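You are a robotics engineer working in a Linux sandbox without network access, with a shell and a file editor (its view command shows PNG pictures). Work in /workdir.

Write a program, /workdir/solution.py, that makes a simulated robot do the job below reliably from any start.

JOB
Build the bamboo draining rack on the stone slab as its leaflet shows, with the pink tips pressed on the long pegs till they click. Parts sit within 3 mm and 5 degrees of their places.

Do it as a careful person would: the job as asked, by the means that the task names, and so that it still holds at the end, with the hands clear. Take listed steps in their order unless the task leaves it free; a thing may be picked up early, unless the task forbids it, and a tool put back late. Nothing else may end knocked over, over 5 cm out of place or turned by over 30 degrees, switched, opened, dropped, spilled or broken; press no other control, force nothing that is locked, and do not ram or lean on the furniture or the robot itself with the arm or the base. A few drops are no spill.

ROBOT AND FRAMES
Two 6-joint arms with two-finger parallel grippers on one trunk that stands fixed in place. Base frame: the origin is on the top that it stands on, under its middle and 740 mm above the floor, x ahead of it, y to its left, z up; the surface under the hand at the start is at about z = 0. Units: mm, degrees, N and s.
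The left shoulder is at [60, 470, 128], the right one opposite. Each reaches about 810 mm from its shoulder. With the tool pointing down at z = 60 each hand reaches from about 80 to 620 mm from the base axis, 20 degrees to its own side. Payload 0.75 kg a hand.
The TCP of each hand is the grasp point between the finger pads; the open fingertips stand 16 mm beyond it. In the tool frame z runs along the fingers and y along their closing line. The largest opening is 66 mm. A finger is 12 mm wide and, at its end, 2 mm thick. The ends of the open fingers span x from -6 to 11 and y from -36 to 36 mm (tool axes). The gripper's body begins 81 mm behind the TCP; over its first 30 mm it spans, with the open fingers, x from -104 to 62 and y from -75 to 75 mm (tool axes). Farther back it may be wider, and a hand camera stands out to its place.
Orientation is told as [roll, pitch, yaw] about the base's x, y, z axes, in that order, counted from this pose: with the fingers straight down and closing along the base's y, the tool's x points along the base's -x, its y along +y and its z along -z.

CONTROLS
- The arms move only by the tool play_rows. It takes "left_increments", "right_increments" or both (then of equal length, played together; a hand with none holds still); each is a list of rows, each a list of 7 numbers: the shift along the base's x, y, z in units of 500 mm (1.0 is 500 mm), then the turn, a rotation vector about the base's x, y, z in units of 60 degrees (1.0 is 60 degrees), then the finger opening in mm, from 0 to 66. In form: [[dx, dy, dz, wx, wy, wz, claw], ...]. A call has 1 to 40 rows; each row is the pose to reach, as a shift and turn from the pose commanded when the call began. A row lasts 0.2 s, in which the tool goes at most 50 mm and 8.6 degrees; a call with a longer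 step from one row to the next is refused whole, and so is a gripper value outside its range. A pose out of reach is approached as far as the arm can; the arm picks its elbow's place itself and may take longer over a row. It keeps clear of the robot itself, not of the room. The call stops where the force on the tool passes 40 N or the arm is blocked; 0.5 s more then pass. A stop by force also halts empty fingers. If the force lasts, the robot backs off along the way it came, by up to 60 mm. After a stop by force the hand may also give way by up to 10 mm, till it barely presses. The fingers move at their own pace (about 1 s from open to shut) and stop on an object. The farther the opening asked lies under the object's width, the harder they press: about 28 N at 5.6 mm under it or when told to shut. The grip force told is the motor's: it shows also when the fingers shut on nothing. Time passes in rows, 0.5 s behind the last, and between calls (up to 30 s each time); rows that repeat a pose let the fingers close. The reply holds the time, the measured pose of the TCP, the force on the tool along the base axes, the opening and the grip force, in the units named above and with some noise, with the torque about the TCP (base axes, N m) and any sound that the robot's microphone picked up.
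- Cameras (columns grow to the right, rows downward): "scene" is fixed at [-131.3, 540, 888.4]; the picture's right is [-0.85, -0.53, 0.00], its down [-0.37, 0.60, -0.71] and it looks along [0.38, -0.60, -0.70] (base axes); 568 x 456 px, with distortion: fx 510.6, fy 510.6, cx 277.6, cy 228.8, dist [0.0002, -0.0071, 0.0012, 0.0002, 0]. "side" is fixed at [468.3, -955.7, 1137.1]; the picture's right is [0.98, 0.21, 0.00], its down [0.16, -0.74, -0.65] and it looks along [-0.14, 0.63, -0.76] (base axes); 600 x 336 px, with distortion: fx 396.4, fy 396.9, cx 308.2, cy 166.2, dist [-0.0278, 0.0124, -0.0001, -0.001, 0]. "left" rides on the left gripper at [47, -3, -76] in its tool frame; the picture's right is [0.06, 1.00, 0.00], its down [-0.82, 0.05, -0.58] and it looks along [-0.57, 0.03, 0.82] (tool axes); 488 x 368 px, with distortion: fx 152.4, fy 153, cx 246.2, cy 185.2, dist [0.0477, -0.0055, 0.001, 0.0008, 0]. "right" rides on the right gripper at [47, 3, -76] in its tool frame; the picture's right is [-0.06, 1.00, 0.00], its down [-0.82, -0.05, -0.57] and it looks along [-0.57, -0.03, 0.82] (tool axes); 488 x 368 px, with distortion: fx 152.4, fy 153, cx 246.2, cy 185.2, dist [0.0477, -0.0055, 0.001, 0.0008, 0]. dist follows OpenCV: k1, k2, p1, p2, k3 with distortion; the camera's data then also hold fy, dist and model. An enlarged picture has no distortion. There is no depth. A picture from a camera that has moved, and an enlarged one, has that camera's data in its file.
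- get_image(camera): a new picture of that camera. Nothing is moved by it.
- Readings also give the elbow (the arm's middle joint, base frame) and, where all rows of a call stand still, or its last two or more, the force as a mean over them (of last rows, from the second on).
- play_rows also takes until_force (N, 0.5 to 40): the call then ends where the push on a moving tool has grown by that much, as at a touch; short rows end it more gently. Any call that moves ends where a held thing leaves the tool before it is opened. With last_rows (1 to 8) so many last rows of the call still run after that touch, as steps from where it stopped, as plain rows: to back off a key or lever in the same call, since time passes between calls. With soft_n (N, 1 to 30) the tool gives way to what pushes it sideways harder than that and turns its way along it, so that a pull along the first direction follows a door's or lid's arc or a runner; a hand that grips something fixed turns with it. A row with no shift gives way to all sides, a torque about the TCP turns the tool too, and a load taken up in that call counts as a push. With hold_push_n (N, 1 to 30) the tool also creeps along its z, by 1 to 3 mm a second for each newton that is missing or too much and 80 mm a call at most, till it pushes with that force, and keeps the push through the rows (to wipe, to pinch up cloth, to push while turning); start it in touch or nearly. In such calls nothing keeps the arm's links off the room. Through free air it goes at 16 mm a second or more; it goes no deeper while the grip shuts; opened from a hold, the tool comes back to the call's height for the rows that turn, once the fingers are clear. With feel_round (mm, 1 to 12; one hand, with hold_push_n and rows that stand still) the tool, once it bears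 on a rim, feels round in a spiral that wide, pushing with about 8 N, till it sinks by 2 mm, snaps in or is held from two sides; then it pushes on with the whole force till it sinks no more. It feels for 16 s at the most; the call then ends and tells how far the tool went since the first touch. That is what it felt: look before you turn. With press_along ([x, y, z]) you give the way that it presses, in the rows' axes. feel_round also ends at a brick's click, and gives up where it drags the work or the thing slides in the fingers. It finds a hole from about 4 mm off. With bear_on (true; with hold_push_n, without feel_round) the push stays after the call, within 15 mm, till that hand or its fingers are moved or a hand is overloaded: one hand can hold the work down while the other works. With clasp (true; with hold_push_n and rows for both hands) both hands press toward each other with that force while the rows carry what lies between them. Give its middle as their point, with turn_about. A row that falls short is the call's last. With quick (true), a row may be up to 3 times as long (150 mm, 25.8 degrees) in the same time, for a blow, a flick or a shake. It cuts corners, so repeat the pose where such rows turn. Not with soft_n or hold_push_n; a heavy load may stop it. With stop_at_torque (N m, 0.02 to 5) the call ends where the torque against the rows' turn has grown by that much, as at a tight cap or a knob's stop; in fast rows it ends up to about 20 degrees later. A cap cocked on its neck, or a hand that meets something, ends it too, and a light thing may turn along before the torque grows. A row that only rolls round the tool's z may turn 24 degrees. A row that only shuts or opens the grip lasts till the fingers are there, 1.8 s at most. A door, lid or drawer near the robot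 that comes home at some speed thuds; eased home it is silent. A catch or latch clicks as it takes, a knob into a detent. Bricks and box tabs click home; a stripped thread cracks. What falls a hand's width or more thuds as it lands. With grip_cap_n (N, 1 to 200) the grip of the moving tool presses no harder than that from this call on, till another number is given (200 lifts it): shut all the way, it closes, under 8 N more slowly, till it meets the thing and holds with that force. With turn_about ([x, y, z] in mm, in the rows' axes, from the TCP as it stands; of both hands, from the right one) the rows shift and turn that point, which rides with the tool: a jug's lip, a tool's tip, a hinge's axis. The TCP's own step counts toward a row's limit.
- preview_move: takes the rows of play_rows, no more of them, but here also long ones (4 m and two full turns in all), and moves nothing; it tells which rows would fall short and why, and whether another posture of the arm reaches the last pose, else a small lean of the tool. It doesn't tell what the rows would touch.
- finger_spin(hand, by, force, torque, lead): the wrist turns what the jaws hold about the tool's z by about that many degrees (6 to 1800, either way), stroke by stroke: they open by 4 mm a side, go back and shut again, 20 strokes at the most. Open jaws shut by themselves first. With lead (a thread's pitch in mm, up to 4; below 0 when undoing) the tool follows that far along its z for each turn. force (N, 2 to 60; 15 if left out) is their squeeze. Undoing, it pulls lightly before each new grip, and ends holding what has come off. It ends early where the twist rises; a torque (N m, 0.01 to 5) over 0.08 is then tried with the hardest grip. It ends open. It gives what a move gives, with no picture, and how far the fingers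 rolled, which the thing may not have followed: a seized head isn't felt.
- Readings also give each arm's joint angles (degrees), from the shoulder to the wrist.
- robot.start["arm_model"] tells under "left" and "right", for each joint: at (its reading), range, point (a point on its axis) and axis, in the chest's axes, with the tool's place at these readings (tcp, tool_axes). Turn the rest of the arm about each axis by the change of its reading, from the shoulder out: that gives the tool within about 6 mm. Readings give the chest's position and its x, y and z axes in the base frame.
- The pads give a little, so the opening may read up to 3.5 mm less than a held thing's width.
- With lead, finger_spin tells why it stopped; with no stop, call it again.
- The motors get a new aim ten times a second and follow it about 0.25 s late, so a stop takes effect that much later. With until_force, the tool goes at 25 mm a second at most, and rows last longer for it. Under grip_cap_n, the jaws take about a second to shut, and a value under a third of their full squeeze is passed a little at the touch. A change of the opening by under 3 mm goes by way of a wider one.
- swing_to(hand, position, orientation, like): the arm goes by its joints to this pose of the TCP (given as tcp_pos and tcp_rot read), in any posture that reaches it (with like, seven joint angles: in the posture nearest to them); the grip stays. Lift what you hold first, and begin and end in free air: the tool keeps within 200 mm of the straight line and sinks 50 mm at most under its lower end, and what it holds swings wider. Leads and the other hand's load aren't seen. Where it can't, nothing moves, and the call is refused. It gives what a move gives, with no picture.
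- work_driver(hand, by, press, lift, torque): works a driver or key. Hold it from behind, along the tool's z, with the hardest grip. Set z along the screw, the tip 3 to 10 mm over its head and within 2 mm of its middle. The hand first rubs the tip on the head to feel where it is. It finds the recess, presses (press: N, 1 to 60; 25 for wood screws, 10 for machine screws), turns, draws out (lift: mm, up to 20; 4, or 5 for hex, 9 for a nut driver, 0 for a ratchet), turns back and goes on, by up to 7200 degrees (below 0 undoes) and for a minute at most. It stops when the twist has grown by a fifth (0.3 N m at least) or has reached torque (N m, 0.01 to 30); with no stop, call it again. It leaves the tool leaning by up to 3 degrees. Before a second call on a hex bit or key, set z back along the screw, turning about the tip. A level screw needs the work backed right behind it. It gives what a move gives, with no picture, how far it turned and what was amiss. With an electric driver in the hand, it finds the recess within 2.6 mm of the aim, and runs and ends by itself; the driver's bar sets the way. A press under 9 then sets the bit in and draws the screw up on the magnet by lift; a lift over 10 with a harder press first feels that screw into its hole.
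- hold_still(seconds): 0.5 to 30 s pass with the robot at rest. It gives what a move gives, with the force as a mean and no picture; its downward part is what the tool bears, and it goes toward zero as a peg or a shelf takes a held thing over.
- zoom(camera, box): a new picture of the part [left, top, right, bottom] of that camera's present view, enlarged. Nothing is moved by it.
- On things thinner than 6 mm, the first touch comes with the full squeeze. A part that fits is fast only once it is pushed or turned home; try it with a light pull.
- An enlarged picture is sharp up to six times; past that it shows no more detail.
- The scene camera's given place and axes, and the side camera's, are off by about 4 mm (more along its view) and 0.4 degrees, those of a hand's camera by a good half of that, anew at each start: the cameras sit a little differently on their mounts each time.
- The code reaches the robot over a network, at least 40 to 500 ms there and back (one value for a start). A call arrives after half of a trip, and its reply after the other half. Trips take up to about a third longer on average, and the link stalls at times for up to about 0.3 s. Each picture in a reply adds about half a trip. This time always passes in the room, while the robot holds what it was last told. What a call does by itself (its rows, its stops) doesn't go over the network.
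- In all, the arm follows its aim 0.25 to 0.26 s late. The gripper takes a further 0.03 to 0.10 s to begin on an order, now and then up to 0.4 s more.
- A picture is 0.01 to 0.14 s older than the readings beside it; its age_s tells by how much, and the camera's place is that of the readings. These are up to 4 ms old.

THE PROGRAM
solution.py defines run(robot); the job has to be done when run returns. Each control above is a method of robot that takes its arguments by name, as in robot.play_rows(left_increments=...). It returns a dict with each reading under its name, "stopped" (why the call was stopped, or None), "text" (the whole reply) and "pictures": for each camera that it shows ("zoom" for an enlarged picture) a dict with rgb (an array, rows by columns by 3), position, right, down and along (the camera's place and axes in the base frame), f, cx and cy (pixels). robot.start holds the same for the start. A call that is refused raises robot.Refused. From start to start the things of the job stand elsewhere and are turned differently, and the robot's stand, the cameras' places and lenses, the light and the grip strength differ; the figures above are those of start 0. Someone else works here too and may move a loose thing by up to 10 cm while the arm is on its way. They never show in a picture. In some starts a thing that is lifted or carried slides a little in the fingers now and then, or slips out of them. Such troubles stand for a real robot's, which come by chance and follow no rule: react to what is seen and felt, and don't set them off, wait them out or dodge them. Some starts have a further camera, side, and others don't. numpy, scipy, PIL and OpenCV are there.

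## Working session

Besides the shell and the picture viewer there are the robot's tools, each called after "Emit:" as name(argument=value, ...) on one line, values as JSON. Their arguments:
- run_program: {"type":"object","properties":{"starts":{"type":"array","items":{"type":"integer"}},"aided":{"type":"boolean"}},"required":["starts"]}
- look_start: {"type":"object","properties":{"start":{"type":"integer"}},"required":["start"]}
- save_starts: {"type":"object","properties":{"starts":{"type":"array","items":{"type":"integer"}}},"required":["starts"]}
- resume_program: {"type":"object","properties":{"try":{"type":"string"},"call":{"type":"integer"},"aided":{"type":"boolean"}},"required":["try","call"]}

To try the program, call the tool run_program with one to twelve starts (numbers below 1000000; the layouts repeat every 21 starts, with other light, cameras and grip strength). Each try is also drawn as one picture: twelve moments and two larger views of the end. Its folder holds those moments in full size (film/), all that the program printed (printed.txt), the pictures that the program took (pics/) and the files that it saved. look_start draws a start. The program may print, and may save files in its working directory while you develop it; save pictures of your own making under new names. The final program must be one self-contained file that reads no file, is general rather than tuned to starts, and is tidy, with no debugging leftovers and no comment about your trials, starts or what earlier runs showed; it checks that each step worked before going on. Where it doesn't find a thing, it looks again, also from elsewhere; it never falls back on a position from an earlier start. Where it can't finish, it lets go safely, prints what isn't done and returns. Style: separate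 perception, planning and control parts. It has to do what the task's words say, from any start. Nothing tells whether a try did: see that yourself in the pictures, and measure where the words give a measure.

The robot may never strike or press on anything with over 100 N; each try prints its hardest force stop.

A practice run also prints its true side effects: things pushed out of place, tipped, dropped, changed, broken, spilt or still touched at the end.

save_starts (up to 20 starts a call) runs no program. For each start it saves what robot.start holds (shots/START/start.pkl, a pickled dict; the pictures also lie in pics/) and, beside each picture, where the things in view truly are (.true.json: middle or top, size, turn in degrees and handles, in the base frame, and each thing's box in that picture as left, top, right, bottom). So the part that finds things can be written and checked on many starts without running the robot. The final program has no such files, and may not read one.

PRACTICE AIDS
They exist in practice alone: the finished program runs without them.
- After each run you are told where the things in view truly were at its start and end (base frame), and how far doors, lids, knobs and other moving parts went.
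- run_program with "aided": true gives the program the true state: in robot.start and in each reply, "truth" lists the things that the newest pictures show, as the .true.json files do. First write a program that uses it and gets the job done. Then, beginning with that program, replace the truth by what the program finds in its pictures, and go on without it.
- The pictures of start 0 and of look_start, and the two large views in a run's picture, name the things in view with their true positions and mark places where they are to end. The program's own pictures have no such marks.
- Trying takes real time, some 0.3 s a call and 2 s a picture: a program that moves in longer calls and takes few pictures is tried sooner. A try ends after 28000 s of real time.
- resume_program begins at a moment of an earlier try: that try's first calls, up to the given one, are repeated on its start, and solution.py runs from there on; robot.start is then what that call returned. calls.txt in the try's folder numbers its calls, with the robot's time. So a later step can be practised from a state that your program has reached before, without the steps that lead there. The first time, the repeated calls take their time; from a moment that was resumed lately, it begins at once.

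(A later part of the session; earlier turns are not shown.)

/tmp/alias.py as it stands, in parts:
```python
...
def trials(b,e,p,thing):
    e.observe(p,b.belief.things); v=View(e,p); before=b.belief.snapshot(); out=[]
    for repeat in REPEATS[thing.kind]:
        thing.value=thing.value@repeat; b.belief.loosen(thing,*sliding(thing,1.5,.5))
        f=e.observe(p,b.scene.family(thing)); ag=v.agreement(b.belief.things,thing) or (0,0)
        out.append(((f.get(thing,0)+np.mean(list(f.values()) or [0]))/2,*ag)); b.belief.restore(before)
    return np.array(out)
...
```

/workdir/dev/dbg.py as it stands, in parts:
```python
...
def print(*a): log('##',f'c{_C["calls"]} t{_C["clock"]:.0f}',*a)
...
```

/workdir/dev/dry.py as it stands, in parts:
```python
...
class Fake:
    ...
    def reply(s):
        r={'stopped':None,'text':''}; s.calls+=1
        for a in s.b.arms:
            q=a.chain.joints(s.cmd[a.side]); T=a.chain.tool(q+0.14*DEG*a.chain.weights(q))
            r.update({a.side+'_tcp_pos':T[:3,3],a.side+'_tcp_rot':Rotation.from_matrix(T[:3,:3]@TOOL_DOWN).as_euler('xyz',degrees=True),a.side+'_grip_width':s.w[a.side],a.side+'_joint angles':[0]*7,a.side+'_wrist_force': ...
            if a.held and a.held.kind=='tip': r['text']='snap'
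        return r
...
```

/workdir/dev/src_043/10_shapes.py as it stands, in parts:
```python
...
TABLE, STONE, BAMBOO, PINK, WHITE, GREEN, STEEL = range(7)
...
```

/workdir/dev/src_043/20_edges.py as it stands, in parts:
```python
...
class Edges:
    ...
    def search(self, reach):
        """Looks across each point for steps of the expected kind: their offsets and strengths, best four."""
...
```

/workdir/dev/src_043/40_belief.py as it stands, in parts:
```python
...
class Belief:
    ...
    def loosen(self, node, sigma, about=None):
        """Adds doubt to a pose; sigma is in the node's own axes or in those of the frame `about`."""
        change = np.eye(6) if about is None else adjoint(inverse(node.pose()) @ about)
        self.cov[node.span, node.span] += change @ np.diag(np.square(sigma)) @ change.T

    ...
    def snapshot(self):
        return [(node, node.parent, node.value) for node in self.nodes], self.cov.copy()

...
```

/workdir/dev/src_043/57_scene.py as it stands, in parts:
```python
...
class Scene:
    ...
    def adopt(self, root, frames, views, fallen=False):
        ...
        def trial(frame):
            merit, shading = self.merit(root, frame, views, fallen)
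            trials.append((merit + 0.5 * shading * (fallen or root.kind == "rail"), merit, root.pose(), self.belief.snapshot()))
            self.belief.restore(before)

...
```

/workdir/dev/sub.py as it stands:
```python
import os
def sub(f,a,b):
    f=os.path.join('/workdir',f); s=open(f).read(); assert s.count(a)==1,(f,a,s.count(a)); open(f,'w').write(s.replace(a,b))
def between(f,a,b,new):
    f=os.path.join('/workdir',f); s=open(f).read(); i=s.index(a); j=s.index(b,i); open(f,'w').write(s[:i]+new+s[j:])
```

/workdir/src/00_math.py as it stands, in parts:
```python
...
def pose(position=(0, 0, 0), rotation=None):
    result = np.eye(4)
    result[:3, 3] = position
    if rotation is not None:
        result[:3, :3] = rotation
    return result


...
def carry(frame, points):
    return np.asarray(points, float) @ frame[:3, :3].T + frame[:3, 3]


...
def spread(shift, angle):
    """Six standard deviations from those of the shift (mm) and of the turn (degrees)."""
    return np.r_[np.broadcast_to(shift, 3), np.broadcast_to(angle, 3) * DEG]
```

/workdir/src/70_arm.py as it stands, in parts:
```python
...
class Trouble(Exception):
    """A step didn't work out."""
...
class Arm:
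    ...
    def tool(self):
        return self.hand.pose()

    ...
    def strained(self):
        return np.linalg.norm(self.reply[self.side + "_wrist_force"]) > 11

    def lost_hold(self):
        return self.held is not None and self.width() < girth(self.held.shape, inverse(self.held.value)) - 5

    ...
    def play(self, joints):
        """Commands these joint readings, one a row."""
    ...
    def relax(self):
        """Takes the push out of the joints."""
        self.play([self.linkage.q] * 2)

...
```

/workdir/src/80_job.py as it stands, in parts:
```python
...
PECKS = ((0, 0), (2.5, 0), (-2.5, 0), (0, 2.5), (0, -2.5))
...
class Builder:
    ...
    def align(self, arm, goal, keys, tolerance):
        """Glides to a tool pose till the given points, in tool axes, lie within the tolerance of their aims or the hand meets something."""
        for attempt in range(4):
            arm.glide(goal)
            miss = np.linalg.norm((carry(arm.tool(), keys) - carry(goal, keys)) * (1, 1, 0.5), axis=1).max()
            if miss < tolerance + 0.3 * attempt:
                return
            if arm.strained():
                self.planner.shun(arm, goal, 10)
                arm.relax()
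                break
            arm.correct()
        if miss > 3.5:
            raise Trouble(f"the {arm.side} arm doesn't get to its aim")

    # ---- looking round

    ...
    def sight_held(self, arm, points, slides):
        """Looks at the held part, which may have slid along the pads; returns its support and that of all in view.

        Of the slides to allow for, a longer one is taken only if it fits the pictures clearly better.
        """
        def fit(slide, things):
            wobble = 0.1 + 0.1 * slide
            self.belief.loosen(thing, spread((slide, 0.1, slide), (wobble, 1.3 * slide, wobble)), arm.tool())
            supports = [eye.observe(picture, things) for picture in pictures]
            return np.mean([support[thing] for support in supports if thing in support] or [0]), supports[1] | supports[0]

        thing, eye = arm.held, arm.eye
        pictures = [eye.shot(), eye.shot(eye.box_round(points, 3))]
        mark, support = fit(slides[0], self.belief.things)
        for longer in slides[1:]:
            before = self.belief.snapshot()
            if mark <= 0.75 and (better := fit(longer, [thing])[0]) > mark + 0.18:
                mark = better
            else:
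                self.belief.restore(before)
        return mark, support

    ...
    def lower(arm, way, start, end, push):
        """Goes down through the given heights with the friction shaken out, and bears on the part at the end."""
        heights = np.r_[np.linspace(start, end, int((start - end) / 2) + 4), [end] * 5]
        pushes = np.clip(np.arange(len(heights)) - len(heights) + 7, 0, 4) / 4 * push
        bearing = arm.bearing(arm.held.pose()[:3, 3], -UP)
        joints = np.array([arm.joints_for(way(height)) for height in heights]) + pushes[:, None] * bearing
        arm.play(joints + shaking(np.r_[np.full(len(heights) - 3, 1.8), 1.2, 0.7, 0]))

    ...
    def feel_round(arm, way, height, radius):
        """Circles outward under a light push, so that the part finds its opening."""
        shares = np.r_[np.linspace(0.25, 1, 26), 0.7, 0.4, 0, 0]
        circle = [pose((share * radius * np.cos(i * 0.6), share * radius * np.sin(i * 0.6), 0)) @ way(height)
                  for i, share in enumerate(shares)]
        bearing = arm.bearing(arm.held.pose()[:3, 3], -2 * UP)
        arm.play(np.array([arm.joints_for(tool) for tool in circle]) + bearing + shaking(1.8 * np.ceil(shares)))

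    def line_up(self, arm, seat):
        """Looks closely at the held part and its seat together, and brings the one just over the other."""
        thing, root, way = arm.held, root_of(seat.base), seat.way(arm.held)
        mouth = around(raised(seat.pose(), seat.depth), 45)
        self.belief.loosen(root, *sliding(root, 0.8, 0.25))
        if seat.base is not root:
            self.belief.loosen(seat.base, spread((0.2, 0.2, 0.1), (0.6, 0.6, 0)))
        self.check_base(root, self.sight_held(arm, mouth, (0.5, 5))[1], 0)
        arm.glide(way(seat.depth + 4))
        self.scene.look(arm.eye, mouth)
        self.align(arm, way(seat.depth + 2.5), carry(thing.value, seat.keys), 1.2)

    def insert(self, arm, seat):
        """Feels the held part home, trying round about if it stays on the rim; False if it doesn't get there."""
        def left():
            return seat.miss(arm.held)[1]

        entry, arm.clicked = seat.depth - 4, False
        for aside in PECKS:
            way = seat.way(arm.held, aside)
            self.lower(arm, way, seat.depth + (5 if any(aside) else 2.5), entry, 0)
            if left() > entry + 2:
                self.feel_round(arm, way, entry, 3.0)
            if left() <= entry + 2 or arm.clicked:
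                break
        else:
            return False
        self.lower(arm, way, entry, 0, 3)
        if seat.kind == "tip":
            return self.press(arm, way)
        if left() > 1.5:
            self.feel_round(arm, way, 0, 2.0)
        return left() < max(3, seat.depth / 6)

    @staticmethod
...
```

```bash
cd /workdir && grep -n "merit rail" runs/047_start108/log.txt | awk '$6>100' | head -5; grep -n "FAINT =" src/*.py; sed -n '/^class Belief/,$p' src/40_belief.py | head -175
```

```text
src/40_belief.py:4:FAINT = 0.3
class Belief:
    """All uncertain poses with their joint covariance, corrected by the edges seen in pictures."""

    def __init__(self):
        self.nodes, self.things, self.cov = [], [], np.zeros((0, 0))
        self.random = np.random.default_rng(0)

    def add(self, node, sigma):
        start = len(self.cov)
        node.span = slice(start, start + node.size)
        self.cov = np.pad(self.cov, (0, node.size))
        self.cov[node.span, node.span] = np.diag(np.square(sigma))
        self.nodes.append(node)
        if isinstance(node, Thing):
            self.things.append(node)
        return node

    def remove(self, thing):
        keep = np.r_[:thing.span.start, thing.span.stop:len(self.cov)]
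        self.cov = self.cov[np.ix_(keep, keep)]
        self.nodes.remove(thing)
        self.things.remove(thing)
        for node in self.nodes:
            if node.span.start > thing.span.start:
                node.span = slice(node.span.start - thing.size, node.span.stop - thing.size)

    def loosen(self, node, sigma, about=None):
        """Adds doubt to a pose; sigma is in the node's own axes or in those of the frame `about`."""
        change = np.eye(6) if about is None else adjoint(inverse(node.pose()) @ about)
        self.cov[node.span, node.span] += change @ np.diag(np.square(sigma)) @ change.T

    def fade(self, node, share, sigma):
        """Lets a small, changing error keep only a share of its value and take up new doubt."""
        node.value = from_twist(share * to_twist(node.value))
        self.cov[node.span, :] *= share
        self.cov[:, node.span] *= share
        self.loosen(node, np.sqrt(1 - share ** 2) * sigma)

    def put(self, node, parent, value, sigma, about=None):
        """Gives a node a new parent and pose, and forgets what was known of the old one."""
        node.parent, node.value = parent, value
        self.cov[node.span, :] = self.cov[:, node.span] = 0
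        self.loosen(node, sigma, about)

    def snapshot(self):
        return [(node, node.parent, node.value) for node in self.nodes], self.cov.copy()

    def restore(self, snapshot):
        for node, parent, value in snapshot[0]:
            node.parent, node.value = parent, value
        self.cov = snapshot[1].copy()

    def shift(self, snapshot, change):
        for node, _, value in snapshot[0]:
            node.value = node.shifted(value, change[node.span])

    def measure(self, rows, misses, sigma):
        """A linear measurement: rows times the change of the state should equal the misses."""
        gain = self.cov @ rows.T @ np.linalg.inv(rows @ self.cov @ rows.T + np.diag(np.square(sigma)))
        self.shift(self.snapshot(), gain @ misses)
        self.cov = self.cov - gain @ rows @ self.cov

    def tie(self, thing, camera, shift, angle):
        """Notes that a thing lies about where the camera is believed to see it, wherever the camera truly is."""
        where = thing.pose()[:3, 3]
        motion = adjoint(pose(-where)) @ (thing.jacobian(len(self.cov)) - camera.jacobian(len(self.cov)))
        across = np.linalg.svd((where - camera.pose()[:3, 3])[None])[2][1:]
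        self.measure(np.vstack([across @ motion[:3], motion[5]]), np.zeros(3), (shift, shift, angle * DEG))

    def edges(self, picture, camera, wanted):
        placed = [(thing.shape, thing.pose()) for thing in self.things]
        indices = [self.things.index(thing) for thing in wanted]
        edges = Edges(picture, camera.pose(), placed, indices)
        slot = np.zeros(len(placed), int)
        slot[indices] = np.arange(len(indices))
        edges.slot = slot[edges.owner]
        return edges

    def relative(self, camera, wanted, edges):
        """Rows for the things' motions against the camera, and the pixels' motions by those."""
        count = len(self.cov)
        links = np.vstack([thing.jacobian(count) for thing in wanted]) - np.tile(camera.jacobian(count), (len(wanted), 1))
        motion = np.zeros((len(edges), 2, len(wanted), 6))
        motion[np.arange(len(edges)), :, edges.slot] = edges.motion()
        return links, motion.reshape(len(edges), 2, -1)

    def coarse(self, edges, links, motion):
        """Searches the likely range of the state for the change that lays the edges on the picture's."""
        rows = self.random.permutation(len(edges))[:260]
        moves = motion[rows].reshape(2 * len(rows), -1) @ links
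        gain = self.cov @ moves.T
        power, modes = np.linalg.eigh(moves @ gain)
        reach = np.sqrt(np.maximum(power[::-1][:8], 1e-9) / len(rows))
        count = max(1, np.count_nonzero(reach > 1.2))
        modes, reach = modes[:, ::-1][:, :count], reach[:count]
        moves = (modes * reach * np.sqrt(len(rows))).astype(np.float32)
        normal = edges.normal[rows]
        weight = 1 / (0.15 + np.mean((normal @ normal.T) ** 8, 1))
        trials = self.random.normal(size=(int(np.clip(12 * reach[0] * reach[min(1, count - 1)], 200, 1500)), count)) * 1.3
        trials[0] = 0
        widths = np.geomspace(max(reach[0] / 3, 2), 1.2, 6)
        for width in widths:
            pixels = edges.pixels[rows].astype(np.float32) + (trials.astype(np.float32) @ moves.T).reshape(len(trials), -1, 2)
            score = edges.nearness(rows, pixels, width) @ weight / weight.sum() - 0.004 * np.sum(trials ** 2, 1)
            best = trials[np.argsort(-score)[:20]]
            jitter = self.random.normal(size=(260, count)) * np.minimum(0.7 * width / reach, 0.7)
            trials = np.vstack([best, np.repeat(best, 13, 0) + jitter * self.random.uniform(0.3, 1.3, (260, 1))])
        edges.picture.maps.clear()
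        return gain @ (modes @ (best[0] / (reach * np.sqrt(len(rows)))))

    def fit(self, picture, camera, wanted):
        """Corrects the state by one picture; returns the last edges and which of them were met."""
        prior, change, window = self.snapshot(), np.zeros(len(self.cov)), None
        for stage in range(4):
            edges = self.edges(picture, camera, wanted)
            if len(edges) < 6:
                self.restore(prior)
                return edges, np.zeros(len(edges), bool)
            links, motion = self.relative(camera, wanted, edges)
            rows = np.einsum("ni,nij->nj", edges.normal, motion)
            gain = self.cov @ links.T
            inner = links @ gain
            doubt = np.sqrt(np.abs(np.sum(rows @ inner * rows, 1)))
            if stage == 0 and np.percentile(doubt, 80) > 2.5:
                change = self.coarse(edges, links, motion)
                self.shift(prior, change)
                continue
            window = 4.0 if window is None else 1.5
            offsets, strengths = edges.search(3 * window)
            base = rows @ (links @ change)
            moved, index = np.zeros(len(edges)), np.arange(len(edges))
            for step in range(4):
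                gate = np.hypot(np.minimum(doubt, window * 0.55 ** step), 1.8 * edges.noise)
                merit = strengths / (1 + ((offsets - moved[:, None]) / gate[:, None]) ** 2) ** 2
                pick = merit.argmax(1)
                miss = offsets[index, pick]
                weight = merit[index, pick] / 0.8 * edges.share / (edges.noise ** 2 + 0.1 * gate ** 2)
                information = rows.T @ (rows * weight[:, None])
                solver = np.linalg.inv(np.eye(len(inner)) + information @ inner)
                change = gain @ (solver @ (rows.T @ (weight * (miss + base))))
                moved = rows @ (links @ change) - base
            self.shift(prior, change)
            if window < 2 and np.percentile(np.abs(moved), 90) < 0.8:
                break
        self.cov = self.cov - gain @ solver @ information @ gain.T
        self.cov = (self.cov + self.cov.T) / 2
        met = np.any((strengths > 0) & (np.abs(offsets - moved[:, None]) < 0.4 + 2.2 * edges.noise[:, None]), 1)
        return edges, met

    @staticmethod
    def support(edges, met, slot):
        """The share of a thing's edges that were met, in the worst direction of the picture."""
        own = edges.slot == slot
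        normal, met = edges.normal[own] * np.sqrt(edges.trust[own, None]), met[own]
        whole = normal.T @ normal + 2 * np.eye(2)
        part = normal[met].T @ normal[met] + 2 * np.average(met, weights=edges.trust[own]) * np.eye(2)
        return float(np.min(np.linalg.eigvals(np.linalg.solve(whole, part)).real))

    def observe(self, picture, camera, wanted):
        """Fits a picture, leaving out things that aren't where believed; returns each one's support."""
        prior, result = self.snapshot(), {}
        while wanted:
            edges, met = self.fit(picture, camera, wanted)
            counts = np.bincount(edges.slot, minlength=len(wanted))
            found = {thing: self.support(edges, met, i) for i, thing in enumerate(wanted) if counts[i] >= 8}
            result.update(found)
            amiss = [thing for thing, value in found.items() if value < FAINT]
            if found and not amiss:
                break
            self.restore(prior)
            wanted = [thing for thing in found if thing not in amiss]
        return result
```

```bash
cd /workdir && cp -r src dev/src_047 && cat > /tmp/e.py <<'EOF'
import sys; sys.path.insert(0,'dev')
from sub import *
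J='src/80_job.py'
sub(J,'''            self.belief.loosen(thing, spread((slide, 0.1, slide), (wobble, 1.3 * slide, wobble)), arm.tool())
''','''            self.belief.loosen(thing, spread((0.4 * slide, 0.1, 0.4 * slide), (wobble, 1.3 * slide, wobble)), arm.tool())
            self.belief.loosen(thing, spread((0, 0, 0.9 * slide), 0), pose())
''')
sub(J,'''which may have slid along the pads; returns''','''which may have slid down the pads; returns''')
sub(J,'''self.sight_held(arm, mouth, (0.5, 5))[1], 0)''','''self.sight_held(arm, mouth, (0.5,) if thing.shape.round else (0.5, 5))[1], 0)''')
sub(J,'''        entry, arm.clicked = seat.depth - 4, False
        for aside in PECKS:
            way = seat.way(arm.held, aside)
            self.lower(arm, way, seat.depth + (5 if any(aside) else 2.5), entry, 0)
            if left() > entry + 2:
                self.feel_round(arm, way, entry, 3.0)
            if left() <= entry + 2 or arm.clicked:
                break
''','''        def entered():
            return arm.clicked or left() <= entry + 2 and not arm.bears()

        entry, arm.clicked = seat.depth - 4, False
        for aside in PECKS:
            if arm.bears():
                return False
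            way = seat.way(arm.held, aside)
            self.lower(arm, way, seat.depth + (5 if any(aside) else 2.5), entry, 0)
            if not entered():
                self.feel_round(arm, way, entry, 3.0)
            if entered():
                break
''')
sub(J,'''        return left() < max(3, seat.depth / 6)
''','''        return left() < max(3, seat.depth / 6) and not arm.strained()
''')
A='src/70_arm.py'
sub(A,'''    def lost_hold(self):''','''    def bears(self):
        """Whether the hand presses down on something."""
        return self.reply[self.side + "_wrist_force"][2] > 7

    def lost_hold(self):''')
sub(A,'''        self.play([self.linkage.q] * 2)''','''        self.trim = np.zeros(6)
        self.play([self.linkage.q] * 2)''')
S='src/57_scene.py'
sub(S,'''            trials.append((merit + 0.5 * shading * (fallen or root.kind == "rail"), merit, root.pose(), self.belief.snapshot()))''',
'''            mark = 0.52 * (merit + shading) if fallen and root.shape.material == BAMBOO else merit
            trials.append((merit + 0.5 * shading * (fallen or root.kind == "rail"), mark, root.pose(), self.belief.snapshot()))''')
EOF
python3 /tmp/e.py; grep -n "def spread" -A4 src/*.py; grep -n "^def pose" -A6 src/00_math.py; grep -n "merit rail" runs/047_start108/log.txt | sed -n 1,60p | awk '{print}' | cut -c1-120 | grep " 15[0-9]\.\| 155" | head; grep -n "^   feel\|^   lower" runs/04[267]*/log.txt | grep -v "lower 0" | python3 -c "
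import sys,re,numpy as np
for l in sys.stdin:
    m=re.search(r'F\[(.*?)\]',l); F=np.array(m.group(1).split(),float)
    if F[2]>6 and 'lower' in l: print(l[:150].rstrip())
" | head -30
```

```text
src/00_math.py:86:def spread(shift, angle):
src/00_math.py-87-    """Six standard deviations from those of the shift (mm) and of the turn (degrees)."""
src/00_math.py-88-    return np.r_[np.broadcast_to(shift, 3), np.broadcast_to(angle, 3) * DEG]
src/00_math.py-89-
42:def pose(position=(0, 0, 0), rotation=None):
43-    result = np.eye(4)
44-    result[:3, 3] = position
45-    if rotation is not None:
46-        result[:3, :3] = rotation
47-    return result
48-
168:   merit rail [ 153.73 -259.69   26.97] [-0.05  0.11  0.99] [0.31 0.09]
169:   merit rail [ 159.74 -257.58   27.57] [ 0.01  1.   -0.08] [0.12 0.1 ]
170:   merit rail [ 155.12 -257.97   25.37] [-0.05 -0.19 -0.98] [0.47 0.14]
171:   merit rail [ 153.19 -259.59   26.21] [-0.03 -0.98  0.17] [0.24 0.29]
172:   merit rail [ 151.69 -259.86   24.95] [ 0.01 -0.14  0.99] [0.37 0.27]
173:   merit rail [ 159.74 -257.58   27.57] [-0.01  1.    0.08] [0.22 0.38]
174:   merit rail [ 159.99 -258.24   33.37] [ 0.    0.12 -0.99] [0.57 0.13]
175:   merit rail [ 151.52 -260.63   24.48] [ 0.   -1.    0.01] [0.97 0.87]
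runs/042_start23/log.txt:823:   lower 20.0 w10.5 F[ 1.  4. 12.] err[-5.8   0.48 27.33  0.71  1.37  0.05]
runs/042_start23/log.txt:825:   lower 20.0 w10.5 F[-0.  2. 12.] err[-4.78  0.06 24.9   0.3   0.89  0.12]
runs/042_start23/log.txt:827:   lower 20.0 w10.5 F[0. 2. 7.] err[-2.22 -2.53 24.05  0.28  0.48  0.12]
runs/042_start31/log.txt:779:   lower -1 w10.6 F[1. 1. 9.] err[ -34.16 -261.41  -14.64    0.36    0.73  164.89]
runs/042_start89/log.txt:550:   lower 4.799999999999997 w15.6 F[-0.  6. 14.] err[-0.79 -0.92  8.29 -0.22  0.58  0.12]
runs/042_start89/log.txt:589:   lower 4.799999999999997 w12.5 F[ 0. -1. 19.] err[-0.22  0.95 17.02  1.58 -0.53  0.03]
runs/042_start89/log.txt:591:   lower 4.799999999999997 w12.5 F[ 0.  3. 17.] err[ 0.39  1.54 16.73  1.47 -0.49  0.31]
runs/042_start89/log.txt:593:   lower 4.799999999999997 w12.5 F[-0.  3. 20.] err[-5.67  3.4  16.58  1.67 -0.34  0.24]
runs/042_start89/log.txt:595:   lower 4.799999999999997 w12.5 F[-2. -1. 17.] err[-6.34  5.38 16.22  1.32 -0.43  0.69]
runs/042_start89/log.txt:597:   lower 4.799999999999997 w12.5 F[-2.  3. 20.] err[-6.31  1.37 16.42  1.54 -0.4   0.54]
runs/042_start89/log.txt:729:   lower -1 w15.7 F[-2. -8. 29.] off[ 0.75  0.93 16.13]
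runs/042_start89/log.txt:1231:   lower -1 w16.2 F[-3.  4. 14.] err[ -80.96 -162.84 -131.18    0.03   -0.93  -59.69]
runs/046_start24/log.txt:592:   lower 4.799999999999997 w15.8 F[0. 0. 7.] err[ 1.18 -2.03 10.13 -0.66 -0.5  -0.22]
runs/046_start26/log.txt:1052:   lower -1 w10.8 F[ 0. -1.  7.] off[0.49 1.73 1.62]
runs/046_start27/log.txt:724:   lower -1 w10.9 F[ 0. -1.  8.] off[-0.76  1.96  3.99]
runs/047_start111/log.txt:631:   lower 20.0 w10.6 F[-2. -2. 14.] err[ 4.48 -3.   29.6  -0.49 -1.22 -0.26]
runs/047_start111/log.txt:633:   lower 20.0 w10.6 F[-2. -3. 13.] err[ 0.93 -2.74 24.94 -0.17 -0.42 -0.11]
runs/047_start111/log.txt:635:   lower 20.0 w10.6 F[ 0. -1.  8.] err[-1.01 -0.12 22.27 -0.31 -0.26 -0.21]
runs/047_start115/log.txt:669:   lower 20.0 w10.8 F[-2. -2. 10.] err[ 1.15 -1.84 24.61 -0.21 -0.53 -0.08]
```

```bash
cd /workdir && cat > /tmp/e.py <<'EOF'
import sys; sys.path.insert(0,'dev')
from sub import *
J='src/80_job.py'
sub(J,'''            if arm.bears():
                return False
''','')
sub(J,'''lie within the tolerance of their aims or the hand meets something."""''','''are near enough to their aims; False if the hand meets something."""''')
sub(J,'''            if miss < tolerance + 0.3 * attempt:
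                return
            if arm.strained():
''','''            if miss < tolerance + 0.3 * attempt:
                return True
            if met := arm.strained() or arm.bears():
''')
sub(J,'''arm doesn't get to its aim")
''','''arm doesn't get to its aim")
        return not met
''')
sub(J,'''        self.align(arm, way(seat.depth + 2.5), carry(thing.value, seat.keys), 1.2)
''','''        if not self.align(arm, way(seat.depth + 2.5), carry(thing.value, seat.keys), 1.2):
            raise Trouble(f"the {thing.kind} meets something above its seat")
''')
EOF
python3 /tmp/e.py; sed -n 150,215p runs/047_start108/log.txt | cut -c1-210
```

```text
    look 106 r f327 0.1s ra0
    look 106 r f327 0.1s ra0
    look 106 r f327 0.1s ra0
    look 106 r f327 0.1s ra0
    look 106 r f327 0.1s ra0
    look 106 r f327 0.1s ra0
    look 107 r f470 0.1s sl9 ra0 ra8 pl9 ba9
    look 107 r f470 0.0s ra0
    look 107 r f470 0.1s ra0
    look 107 r f470 0.1s ra0
    look 107 r f470 0.1s ra0
    look 107 r f470 0.1s ra0
    look 107 r f470 0.1s ra0
    look 107 r f470 0.1s ra0
    look 107 r f470 0.1s ra0
    look 107 r f470 0.1s ra0
    look 107 r f470 0.1s ra0
    look 107 r f470 0.1s ra0
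   merit rail [ 153.73 -259.69   26.97] [-0.05  0.11  0.99] [0.31 0.09]
   merit rail [ 159.74 -257.58   27.57] [ 0.01  1.   -0.08] [0.12 0.1 ]
   merit rail [ 155.12 -257.97   25.37] [-0.05 -0.19 -0.98] [0.47 0.14]
   merit rail [ 153.19 -259.59   26.21] [-0.03 -0.98  0.17] [0.24 0.29]
   merit rail [ 151.69 -259.86   24.95] [ 0.01 -0.14  0.99] [0.37 0.27]
   merit rail [ 159.74 -257.58   27.57] [-0.01  1.    0.08] [0.22 0.38]
   merit rail [ 159.99 -258.24   33.37] [ 0.    0.12 -0.99] [0.57 0.13]
   merit rail [ 151.52 -260.63   24.48] [ 0.   -1.    0.01] [0.97 0.87]
   merit rail [ 149.43 -261.27   24.34] [0.   1.   0.01] [0.32 0.21]
 FOUND [ 151.52 -260.63   24.48] [ 0.   -1.    0.01] [([152.0, -268.0, 25.0], -165.0, 90), ([482.0, -127.0, 19.0], -91.0, 0)]
== checkpoint 108 rail
 EXAMINED [ 151.52 -260.63   24.48] [ 0.26 -0.96  0.01] False
PICK c110 t161 right rail at [ 148. -249.   24.] cost 6.6 tilt 90 yaw -165 spin 0 aside 0 at [21.  5. 12.] tool [-0.5   0.01 -0.87]
    look 114 r f152 0.1s sl9 ra8
    look 114 r f152 0.0s ra8
    look 114 r f152 0.0s ra5
    look 114 r f152 0.0s ra3
    look 114 r f152 0.0s ra2
    look 114 r f152 0.0s ra1
    look 114 r f152 0.0s ra8
    look 114 r f152 0.0s ra1
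    look 114 r f152 0.0s ra3
    look 114 r f152 0.1s ra6
    look 114 r f152 0.0s ra5
    look 115 r f372 0.0s ra9
   glide w44.0 F[1. 0. 1.] off[ 0.32  0.83 -0.23] dq [-0.08 -0.05  0.08  0.    0.16 -0.21]
  held [-0.38  0.   -0.    0.   -0.08 -0.  ] w23.4 F[ 0.  1. -0.] off[ 0.03  1.04 -0.13]
    look 121 r f152 0.0s ra9 ra8 pl8 L9 L9 S9 cu7 ti9 ti9
    look 121 r f468 0.0s ra8
   SIGHT4 rail 0.91 slid [ 0.71  0.06  0.23  0.24 -0.2   0.1 ]
 SETDOWN [ 370. -248.  155.] -90.00000000000001
   lower -1 w23.4 F[-0.  1.  3.] off[-0.34  1.59  2.91]
  released
    look 129 r f152 0.1s sl9 ra6 ra9 ho9 L6 cu5
== checkpoint 129 rail
 EXAMINED [ 369.86 -259.53  155.  ] [-0. -1.  0.] False
PICK c131 t214 right rail at [ 370. -248.  155.] cost 3.2 tilt 30 yaw -90 spin 0 aside 0 at [21.  0.  7.] tool [ 0.87  0.   -0.5 ]
    look 135 r f152 0.1s ra5 ra7 pl9 ba7 ba9 ba9 ba9 ho7 L8 L9 L9 L9 S9 S9 S9 ti5
    look 135 r f152 0.0s ra5
    look 135 r f152 0.0s ra2
    look 135 r f152 0.0s ra2
    look 135 r f152 0.0s ra1
    look 135 r f152 0.1s ra1
    look 135 r f152 0.0s ra7
    look 135 r f152 0.0s ra4
    look 135 r f152 0.0s ra2
    look 135 r f152 0.0s ra2
    look 135 r f152 0.1s ra2
```

```bash
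cd /workdir && sed -n 215,330p runs/047_start108/log.txt | grep -v "^    look .* ra[0-9]$" | cut -c1-210 | head -60; sed -n '/^class Planner/,$p' src/65_grasps.py
```

```text
    look 136 r f462 0.1s ra6 ra8 pl9 ba9 ba7 ba7
  recover w42.4 F[0. 1. 1.] off[-1.54  1.39  2.57]
## c136 t229 setback: the rail isn't where it was
SEEK rail [ 370.06 -246.72  155.  ] [([369.0, -265.0, 155.0], -88.0, 90), ([482.0, -127.0, 19.0], -91.0, 0)]
    look 140 r f152 0.1s sl9 ra8 ra8 ba9 ba6 ba8 ho8 L9 L7 S9 S9 S6 ti9 ti9
    look 141 r f264 0.1s sl9 ra9 ra8 ba8 ba8 ba6 ho9 L8 L9 S9 S8 S9 ti9 ti9
 FOUND [ 370.2 -258.8  155. ] [-1.  0.  0.] [([369.0, -265.0, 155.0], -88.0, 90), ([482.0, -127.0, 19.0], -91.0, 0)]
== checkpoint 141 rail
 EXAMINED [ 370.2 -258.8  155. ] [ 0.01 -1.    0.  ] False
PICK c143 t241 right rail at [ 370. -247.  155.] cost 4.7 tilt 30 yaw -90 spin 0 aside 0 at [-19.   0.   7.] tool [ 0.87  0.   -0.5 ]
    look 146 r f152 0.1s ra6 ra7 pl9 ba7 ba9 ba8 ba9 ho9 L8 L9 L9 L9 S9 S9 S9 ti7
    look 147 r f452 0.1s ra6 ra7 pl9 ba9 ba9 ba6 ba7
  recover w41.8 F[-3. -0. -1.] off[-2.49  1.09 -1.14]
## c147 t252 setback: the rail isn't where it was
SEEK rail [ 370.03 -246.67  155.  ] [([369.0, -265.0, 155.0], -88.0, 90), ([482.0, -127.0, 19.0], -91.0, 0)]
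    look 151 r f152 0.1s sl9 ra8 ra8 ba9 ba7 ba8 ho8 L9 L8 S9 S9 S9 ti9 ti9
    look 152 r f264 0.1s sl9 ra8 ra7 ba9 ba8 ho9 L8 L9 S9 S8 S9 ti9
 FOUND [ 370.24 -258.77  155.  ] [-1.  0.  0.] [([369.0, -265.0, 155.0], -88.0, 90), ([482.0, -127.0, 19.0], -91.0, 0)]
== checkpoint 152 rail
 EXAMINED [ 370.24 -258.77  155.  ] [ 0.01 -1.    0.  ] False
PICK c154 t263 right rail at [ 370. -247.  155.] cost 5.1 tilt 30 yaw 91 spin 0 aside 0 at [-15.   0.   7.] tool [-0.87 -0.   -0.5 ]
   !! 156 None ['heard: thud']
    look 157 r f152 0.1s ra0 ra8 pl9 ba9 ba9 ba8 ba9
    look 157 r f152 0.0s 
    look 157 r f152 0.0s 
    look 158 r f439 0.2s ra0 ra9 pl9 ba9 ba9 ba9 ba9
  recover w41.7 F[-4.  0. -1.] off[-3.12  0.92 -2.32]
## c158 t271 setback: the rail isn't where it was
SEEK rail [ 370.1  -246.79  155.  ] [([195.0, -304.0, 19.0], -5.0, 179), ([482.0, -127.0, 19.0], -91.0, 0)]
    look 162 r f152 0.1s sl9 ra0 ra8 ba9 ba7 ba8 ho6 L9 L8 S9 S9 S6 ti9 ti9
    look 163 r f264 0.1s sl9 ra0 ra7 ba9 ba8 ho9 L8 L9 S9 S8 S9 ti9 ti9
    look 167 r f152 0.1s sl9 ra0 ra6 ba9 ba7 ba8 ho7 L9 L6 L9 L9 S9 S7 cu5 ti9
    look 168 r f296 0.1s ra0 ra7 ho7 L9 L9 L8 L9 S9 S9 S7 S9 cu6 ti9
    look 172 r f152 0.1s sl9 ra0 ra8 pl8 ba7 ba8 ba9 ho7 ti9 ti6
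    look 173 r f308 0.1s sl9 ra0 ra7 pl9 ba8
   merit rail [ 197.22 -301.47   26.11] [-0.02  0.28  0.96] [ 0.41 -0.15]
   merit rail [ 196.74 -303.46   24.19] [-0.01  1.   -0.09] [0.23 0.32]
   merit rail [ 196.58 -303.31   25.2 ] [-0.01 -0.04 -1.  ] [0.91 0.57]
   merit rail [ 196.14 -302.51   25.15] [ 0.   -1.    0.01] [0.34 0.59]
   merit rail [ 196.2  -301.07   25.41] [-0.   -0.3   0.95] [0.38 0.17]
   merit rail [ 194.14 -301.76   22.41] [-0.05  1.    0.01] [0.34 0.58]
   merit rail [ 196.56 -303.32   25.27] [ 0.01  0.04 -1.  ] [0.86 0.57]
   merit rail [ 194.06 -301.7    19.54] [-0.03 -1.    0.01] [0.25 0.47]
class Planner:
    """Chooses arms, grasps and resting places."""

    def __init__(self, arms, scene):
        self.arms, self.scene, self.shunned = arms, scene, []
        self.fixtures = [column(0, 0, 54, 0, 70), column(0, 0, 24, 0, 300)]
        for arm in arms:
            x, y, _ = arm.chain.shoulder
            self.fixtures += [column(x, y, 108, 0, 14), column(x, y, 68, 0, 85), column(x, y, 54, 0, 165)]

    def terrain(self, without=None):
        things = [thing for thing in self.scene.belief.things if thing is not without]
        solids = self.fixtures + [solid for thing in things for solid in solids_of(thing)]
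        return Terrain(solids, self.scene.clutter())

    def uncovered(self, seats):
        """The seats over which no fallen part lies."""
        fallen = [thing for thing in self.scene.belief.things if thing.awkward and thing.parent is None]
        terrain = Terrain([solid for thing in fallen for solid in solids_of(thing)], 0)
        return [seat for seat in seats if terrain.depths(carry(seat.pose(), outline_points(SHAPES[seat.kind])))[0] <= 0]

    def shun(self, arm, tool, penalty):
        """Makes a tool pose that didn't work out, and those like it, dearer."""
        self.shunned.append((arm, tool, penalty))

    def penalty(self, arm, tool):
        return sum(penalty for other, failed, penalty in self.shunned
                   if other is arm and np.linalg.norm((tool - failed)[:3, 3]) < 12 and np.abs(tool - failed)[:3, :3].max() < 0.23)

    def cost(self, arm, terrain, thing, frame, grasp, aside=0):
        """The cost of a grasp of a part at a pose, with the jaws' middle that far aside of the part's."""
        tool = frame @ grasp @ pose((0, aside, 0))
        cost = awkwardness(arm.chain, tool) + abs(aside) / 8
        if cost >= FAR:
            return FAR
        gripper = gripper_points(min(girth(thing.shape, grasp) + 2 * abs(aside) + 10, WIDE_OPEN))
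        points = carry(tool, gripper)
        if points[:, 2].min() < -2:
            return FAR
        if np.linalg.norm(frame[:2, 3] - arm.chain.shoulder[:2]) < 165:
            points = np.vstack([points, carry(attainable(arm.chain, tool, 2 * PULL), gripper)])
        lift = terrain.lift(np.vstack([points, carry(frame, outline_points(thing.shape))]))
        short = max(arm.chain.stretch(raised(tool, max(lift, overhang(thing.shape, frame, grasp) + HOVER))) - 0.96, 0)
        scraping = max(13 - carry(tool, BODY_POINTS)[:, 2].min(), 0) / 3
        return cost + terrain.crowding(points) + scraping + (short / 0.015) ** 2 + self.penalty(arm, tool)

    def entry(self, arm, terrain, thing, grasp):
        """The cost of taking a grasp, and the tool's pose for it: a loose tip slides to the middle as the jaws shut."""
        best = (self.cost(arm, terrain, thing, thing.pose(), grasp), grasp)
        if thing.kind == "tip" and best[0] > 2:
            nudges = NUDGES if thing.awkward and best[0] < FAR else NUDGES[:1]
            for nudge, aside in itertools.product(nudges, ASIDES):
                cost = self.cost(arm, terrain, thing, thing.pose(), nudge @ grasp, aside)
                best = min(best, (cost, nudge @ grasp @ flat(0, aside)), key=lambda option: option[0])
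        return best

    def costs(self, grasps, terrain, frame):
        """The cost of each grasp of a part at a pose."""
        return np.array([[self.cost(grasps.arm, terrain, grasps.thing, frame, grasp) for grasp in row] for row in grasps.poses])

    def first_costs(self, grasps, terrain):
        """The cost of taking each grasp where the part is now; in the hand, only the present one is to be had."""
        if grasps.arm.held is grasps.thing:
            return np.where(grasps.spins == 0, 0, FAR)[None]
        return np.array([[self.entry(grasps.arm, terrain, grasps.thing, grasp)[0] for grasp in row] for row in grasps.poses])

    def pick_grasp(self, move):
        """The tool's pose in the part's frame before the jaws shut."""
        return self.entry(move.arm, self.terrain(move.thing), move.thing, move.grasp)[1]

    def able(self, thing):
        """The arms that may move a part."""
        return [arm for arm in self.arms if arm.held is thing] or self.arms

    def moves(self, things, seats):
        """For each seat, the best move there of each of the things by each arm, cheapest first."""
        found = [[] for _ in seats]
        starts = [self.terrain(thing) for thing in things]
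        around = starts[0] if len(things) == 1 else self.terrain()
        for arm in self.able(things[0]):
            ends = [self.costs(Grasps(arm, things[0]), around, seat.pose()) for seat in seats]
            for thing, terrain in zip(things, starts):
                grasps = Grasps(arm, thing)
                first = self.first_costs(grasps, terrain)
                for options, seat, last in zip(found, seats, ends):
                    options.append(grasps.join(first, last + grasps.unfit, seat))
        return [sorted(options, key=lambda move: move.cost) for options in found]

    def rests(self, terrain, shape, rest, arms, spins, favoured=()):
        """Free poses on the table for a part that rests in a given way: at favoured spots, then where the arms reach best."""
        spots = np.mgrid[90:560:20, -440:441:20].reshape(2, -1).T
        distances = np.linalg.norm(spots[:, None] - [arm.chain.shoulder[:2] for arm in arms], axis=2)
        for x, y in [*favoured, *spots[np.argsort(np.abs(distances - 380).max(1))][:400]]:
            for yaw in range(0, 360 // min(spins, 12), 30):
                frame = flat(x, y, 0, yaw * DEG) @ rest
                depths = terrain.depths(carry(frame, outline_points(shape)))
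                if depths[-2] < 1:
                    yield frame, 1.5 * (depths[-1] > 1)

    def clearing(self, arm):
        """A free place on the table to which an arm can take the part that it holds without tilting it, if there is one."""
        thing, terrain, level = arm.held, self.terrain(arm.held), pose(rotation=arm.held.pose()[:3, :3])
        rest = raised(level, -carry(level, outline_points(thing.shape))[:, 2].min())
        frames = self.rests(terrain, thing.shape, rest, [arm], 1, [terrain.open_spot(arm.chain.shoulder)])
        places = [(cramped + (rank >= 12) + self.cost(arm, terrain, thing, frame, inverse(thing.value)), Seat(thing.kind, None, frame, 0))
                  for rank, (frame, cramped) in zip(range(120), frames)]
        return min(places, key=lambda place: place[0], default=(FAR, None))[1]

    def detour(self, thing, seat, rest):
        """The best move to a free place on the table, to rest there in a given way, at the cost of going on to the seat as well."""
        terrain, resting = self.terrain(thing), Thing(thing.kind, rest)
        givers = [(grasps, self.first_costs(grasps, terrain)) for grasps in (Grasps(arm, thing) for arm in self.able(thing))]
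        takers = [(grasps, self.costs(grasps, terrain, seat.pose()) + grasps.unfit) for grasps in (Grasps(arm, resting) for arm in self.arms)]
        pairs = [(giver.least(first) + taker.least(last), giver, first, taker, last) for giver, first in givers for taker, last in takers]
        best, spins = NO_MOVE, HOLDS[thing.kind].symmetry if resting.upright() else 1
        for least, giver, first, taker, last in sorted(pairs, key=lambda pair: pair[0]):
            if least + EASY > min(best.cost, RISKY + EASY):
                break
            for frame, cramped in itertools.islice(self.rests(terrain, thing.shape, rest, (giver.arm, taker.arm), spins), 30):
                move = giver.join(first, self.costs(giver, terrain, frame), Seat(thing.kind, None, frame, 0))
                if move.cost < best.cost:
                    onward = taker.join(self.costs(taker, terrain, frame), last, seat)
                    best = min(best, move._replace(cost=move.cost + onward.cost + cramped), key=lambda option: option.cost)
        return best

    def righting(self, arm, tip):
        """The best move after which a tip stands in the open, or else lies there on its side."""
        terrain, grasps = self.terrain(tip), Grasps(arm, tip)
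        first, spot, best = self.first_costs(grasps, terrain), terrain.open_spot(arm.chain.shoulder), (FAR, NO_MOVE)
        for (lean, dislike), yaw in itertools.product(TIP_RELEASES.items(), range(0, 360, 30)):
            dislike += EASY * (abs(tip.pose()[2, 2]) < 0.3 and lean >= 90)
            if grasps.least(first) + dislike < best[0]:
                frame = flat(*spot, 0, yaw * DEG) @ leaned(tip.shape, lean)
                move = grasps.join(first, self.costs(grasps, terrain, frame), Seat(tip.kind, None, frame, 0))
                best = min(best, (move.cost + dislike, move), key=lambda option: option[0])
        return best[1]

    def scoop(self, tip):
        """The cheapest way to get a tip between the jaws however it lies: as if it stood at its place."""
        terrain, standing, options = self.terrain(tip), Thing("tip", pose(tip.middle() - tip.shape.middle)), []
        standing.awkward = True
        for arm, (style, dislike), spin in itertools.product(self.arms, upright_styles("tip"), range(0, 360, 15)):
            cost, grasp = self.entry(arm, terrain, standing, flat(0, 0, 0, spin * DEG) @ style)
            options.append(Move(cost + dislike, arm, tip, inverse(tip.pose()) @ standing.pose() @ grasp, None, 0))
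        return min(options, key=lambda option: option.cost)

    def detours(self, thing, seat):
        """The moves that take a part toward a seat by way of the table."""
        if thing.kind == "tip" and (thing.parent is not None or not thing.upright()):
            return [self.righting(arm, thing) for arm in self.able(thing)]
        rests = [np.eye(4)] * (not thing.kind.endswith("peg")) + [leaned(thing.shape, 90)] * (thing.awkward and thing.kind != "tip")
        return [self.detour(thing, seat, rest) for rest in rests]

    def next_move(self, things, seats):
        """The move to make next; a part that fell goes first, unless it is hemmed in."""
        groups = [[thing] for thing in things if thing.awkward] + [[thing for thing in things if not thing.awkward]]
        return min((self.best_move(group, seats) for group in groups if group), key=lambda move: move.cost - 20 * move.thing.awkward)

    def best_move(self, things, seats):
        """A move to the seat that has the fewest easy ones, or by way of the table if it has none."""
        options, awkward = self.moves(things, seats), things[0].awkward
        easy = [0 if awkward else sum(move.cost < EASY for move in moves) for moves in options]
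        index = min(range(len(seats)), key=lambda i: (easy[i] == 0, easy[i], -options[i][0].cost * (1 if easy[i] else -1)))
        move = options[index][0]._replace(cost=options[index][0].cost + 25 * things[0].doubtful)
        if move.cost < EASY:
            return move
        detours = [detour for thing in things for detour in self.detours(thing, seats[index])]
        return min([move] + detours, key=lambda option: option.cost + 5 * (option is not move))

    def vantage(self, spot, height, used=()):
        """An arm and a tool pose from which its camera sees a spot well, if possible not from a place used before."""
        best = (np.inf, None, None)
        for arm in [arm for arm in self.arms if arm.held] or self.arms:
            bearing, points, terrain = np.arctan2(*(spot - arm.chain.shoulder)[1::-1]), moving_points(arm), self.terrain(arm.held)
            for swing, tilt, ahead in itertools.product((0, 45, -45, 90, -90, 140, -140), (0, 14, 28), (0, 70, 150)):
                tool = flat(*spot[:2], height, bearing + swing * DEG) @ pose((-ahead, 0, 0), leaning(tilt))
                camera = tool @ arm.eye.node.value
                seen = carry(inverse(camera), spot)
                sight = spot + (0, 0, 25) + np.linspace(0.1, 0.9, 17)[:, None] * (camera[:3, 3] - spot)
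                cost = (0.3 * awkwardness(arm.chain, tool) + max(terrain.lift(carry(tool, points)), 0) / 10 + ahead / 150
                        + 6 * abs(seen[1] / seen[2] + 0.4) + 3 * (terrain.depths(sight)[0] > 0) + abs(swing) / 200
                        + sum(3 * (np.linalg.norm(camera[:3, 3] - other) < 90) for other in used) + self.penalty(arm, tool))
                best = min(best, (cost, arm, tool), key=lambda option: option[0])
        return best[1:]

    def showing(self, arm, tool):
        """A pose above everything near the given one, where the held part is seen against something unlike it."""
        thing, terrain, points = arm.held, self.terrain(arm.held), moving_points(arm)
        others = [(other.shape, other.pose()) for other in self.scene.belief.things if other is not thing]
        corners = carry(thing.value, box_points(thing.shape.low - 3, thing.shape.high + 3, 1e3))
        options = []
        for shift in itertools.product((0, 35, -35, 70, -70), repeat=2):
            spot = flat(*shift) @ tool
            spot = attainable(arm.chain, spot, max(terrain.lift(carry(spot, points)), 0))
            camera = (spot @ arm.eye.node.value)[:3, 3]
            behind = trace(others, camera, unit(carry(spot, corners) - camera))[2]
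            options.append((np.sum(behind == thing.shape.material) + np.linalg.norm((spot - tool)[:3, 3]) / 70
                            + min(awkwardness(arm.chain, spot), 6) / 3, spot))
        return min(options, key=lambda option: option[0])[1]
```

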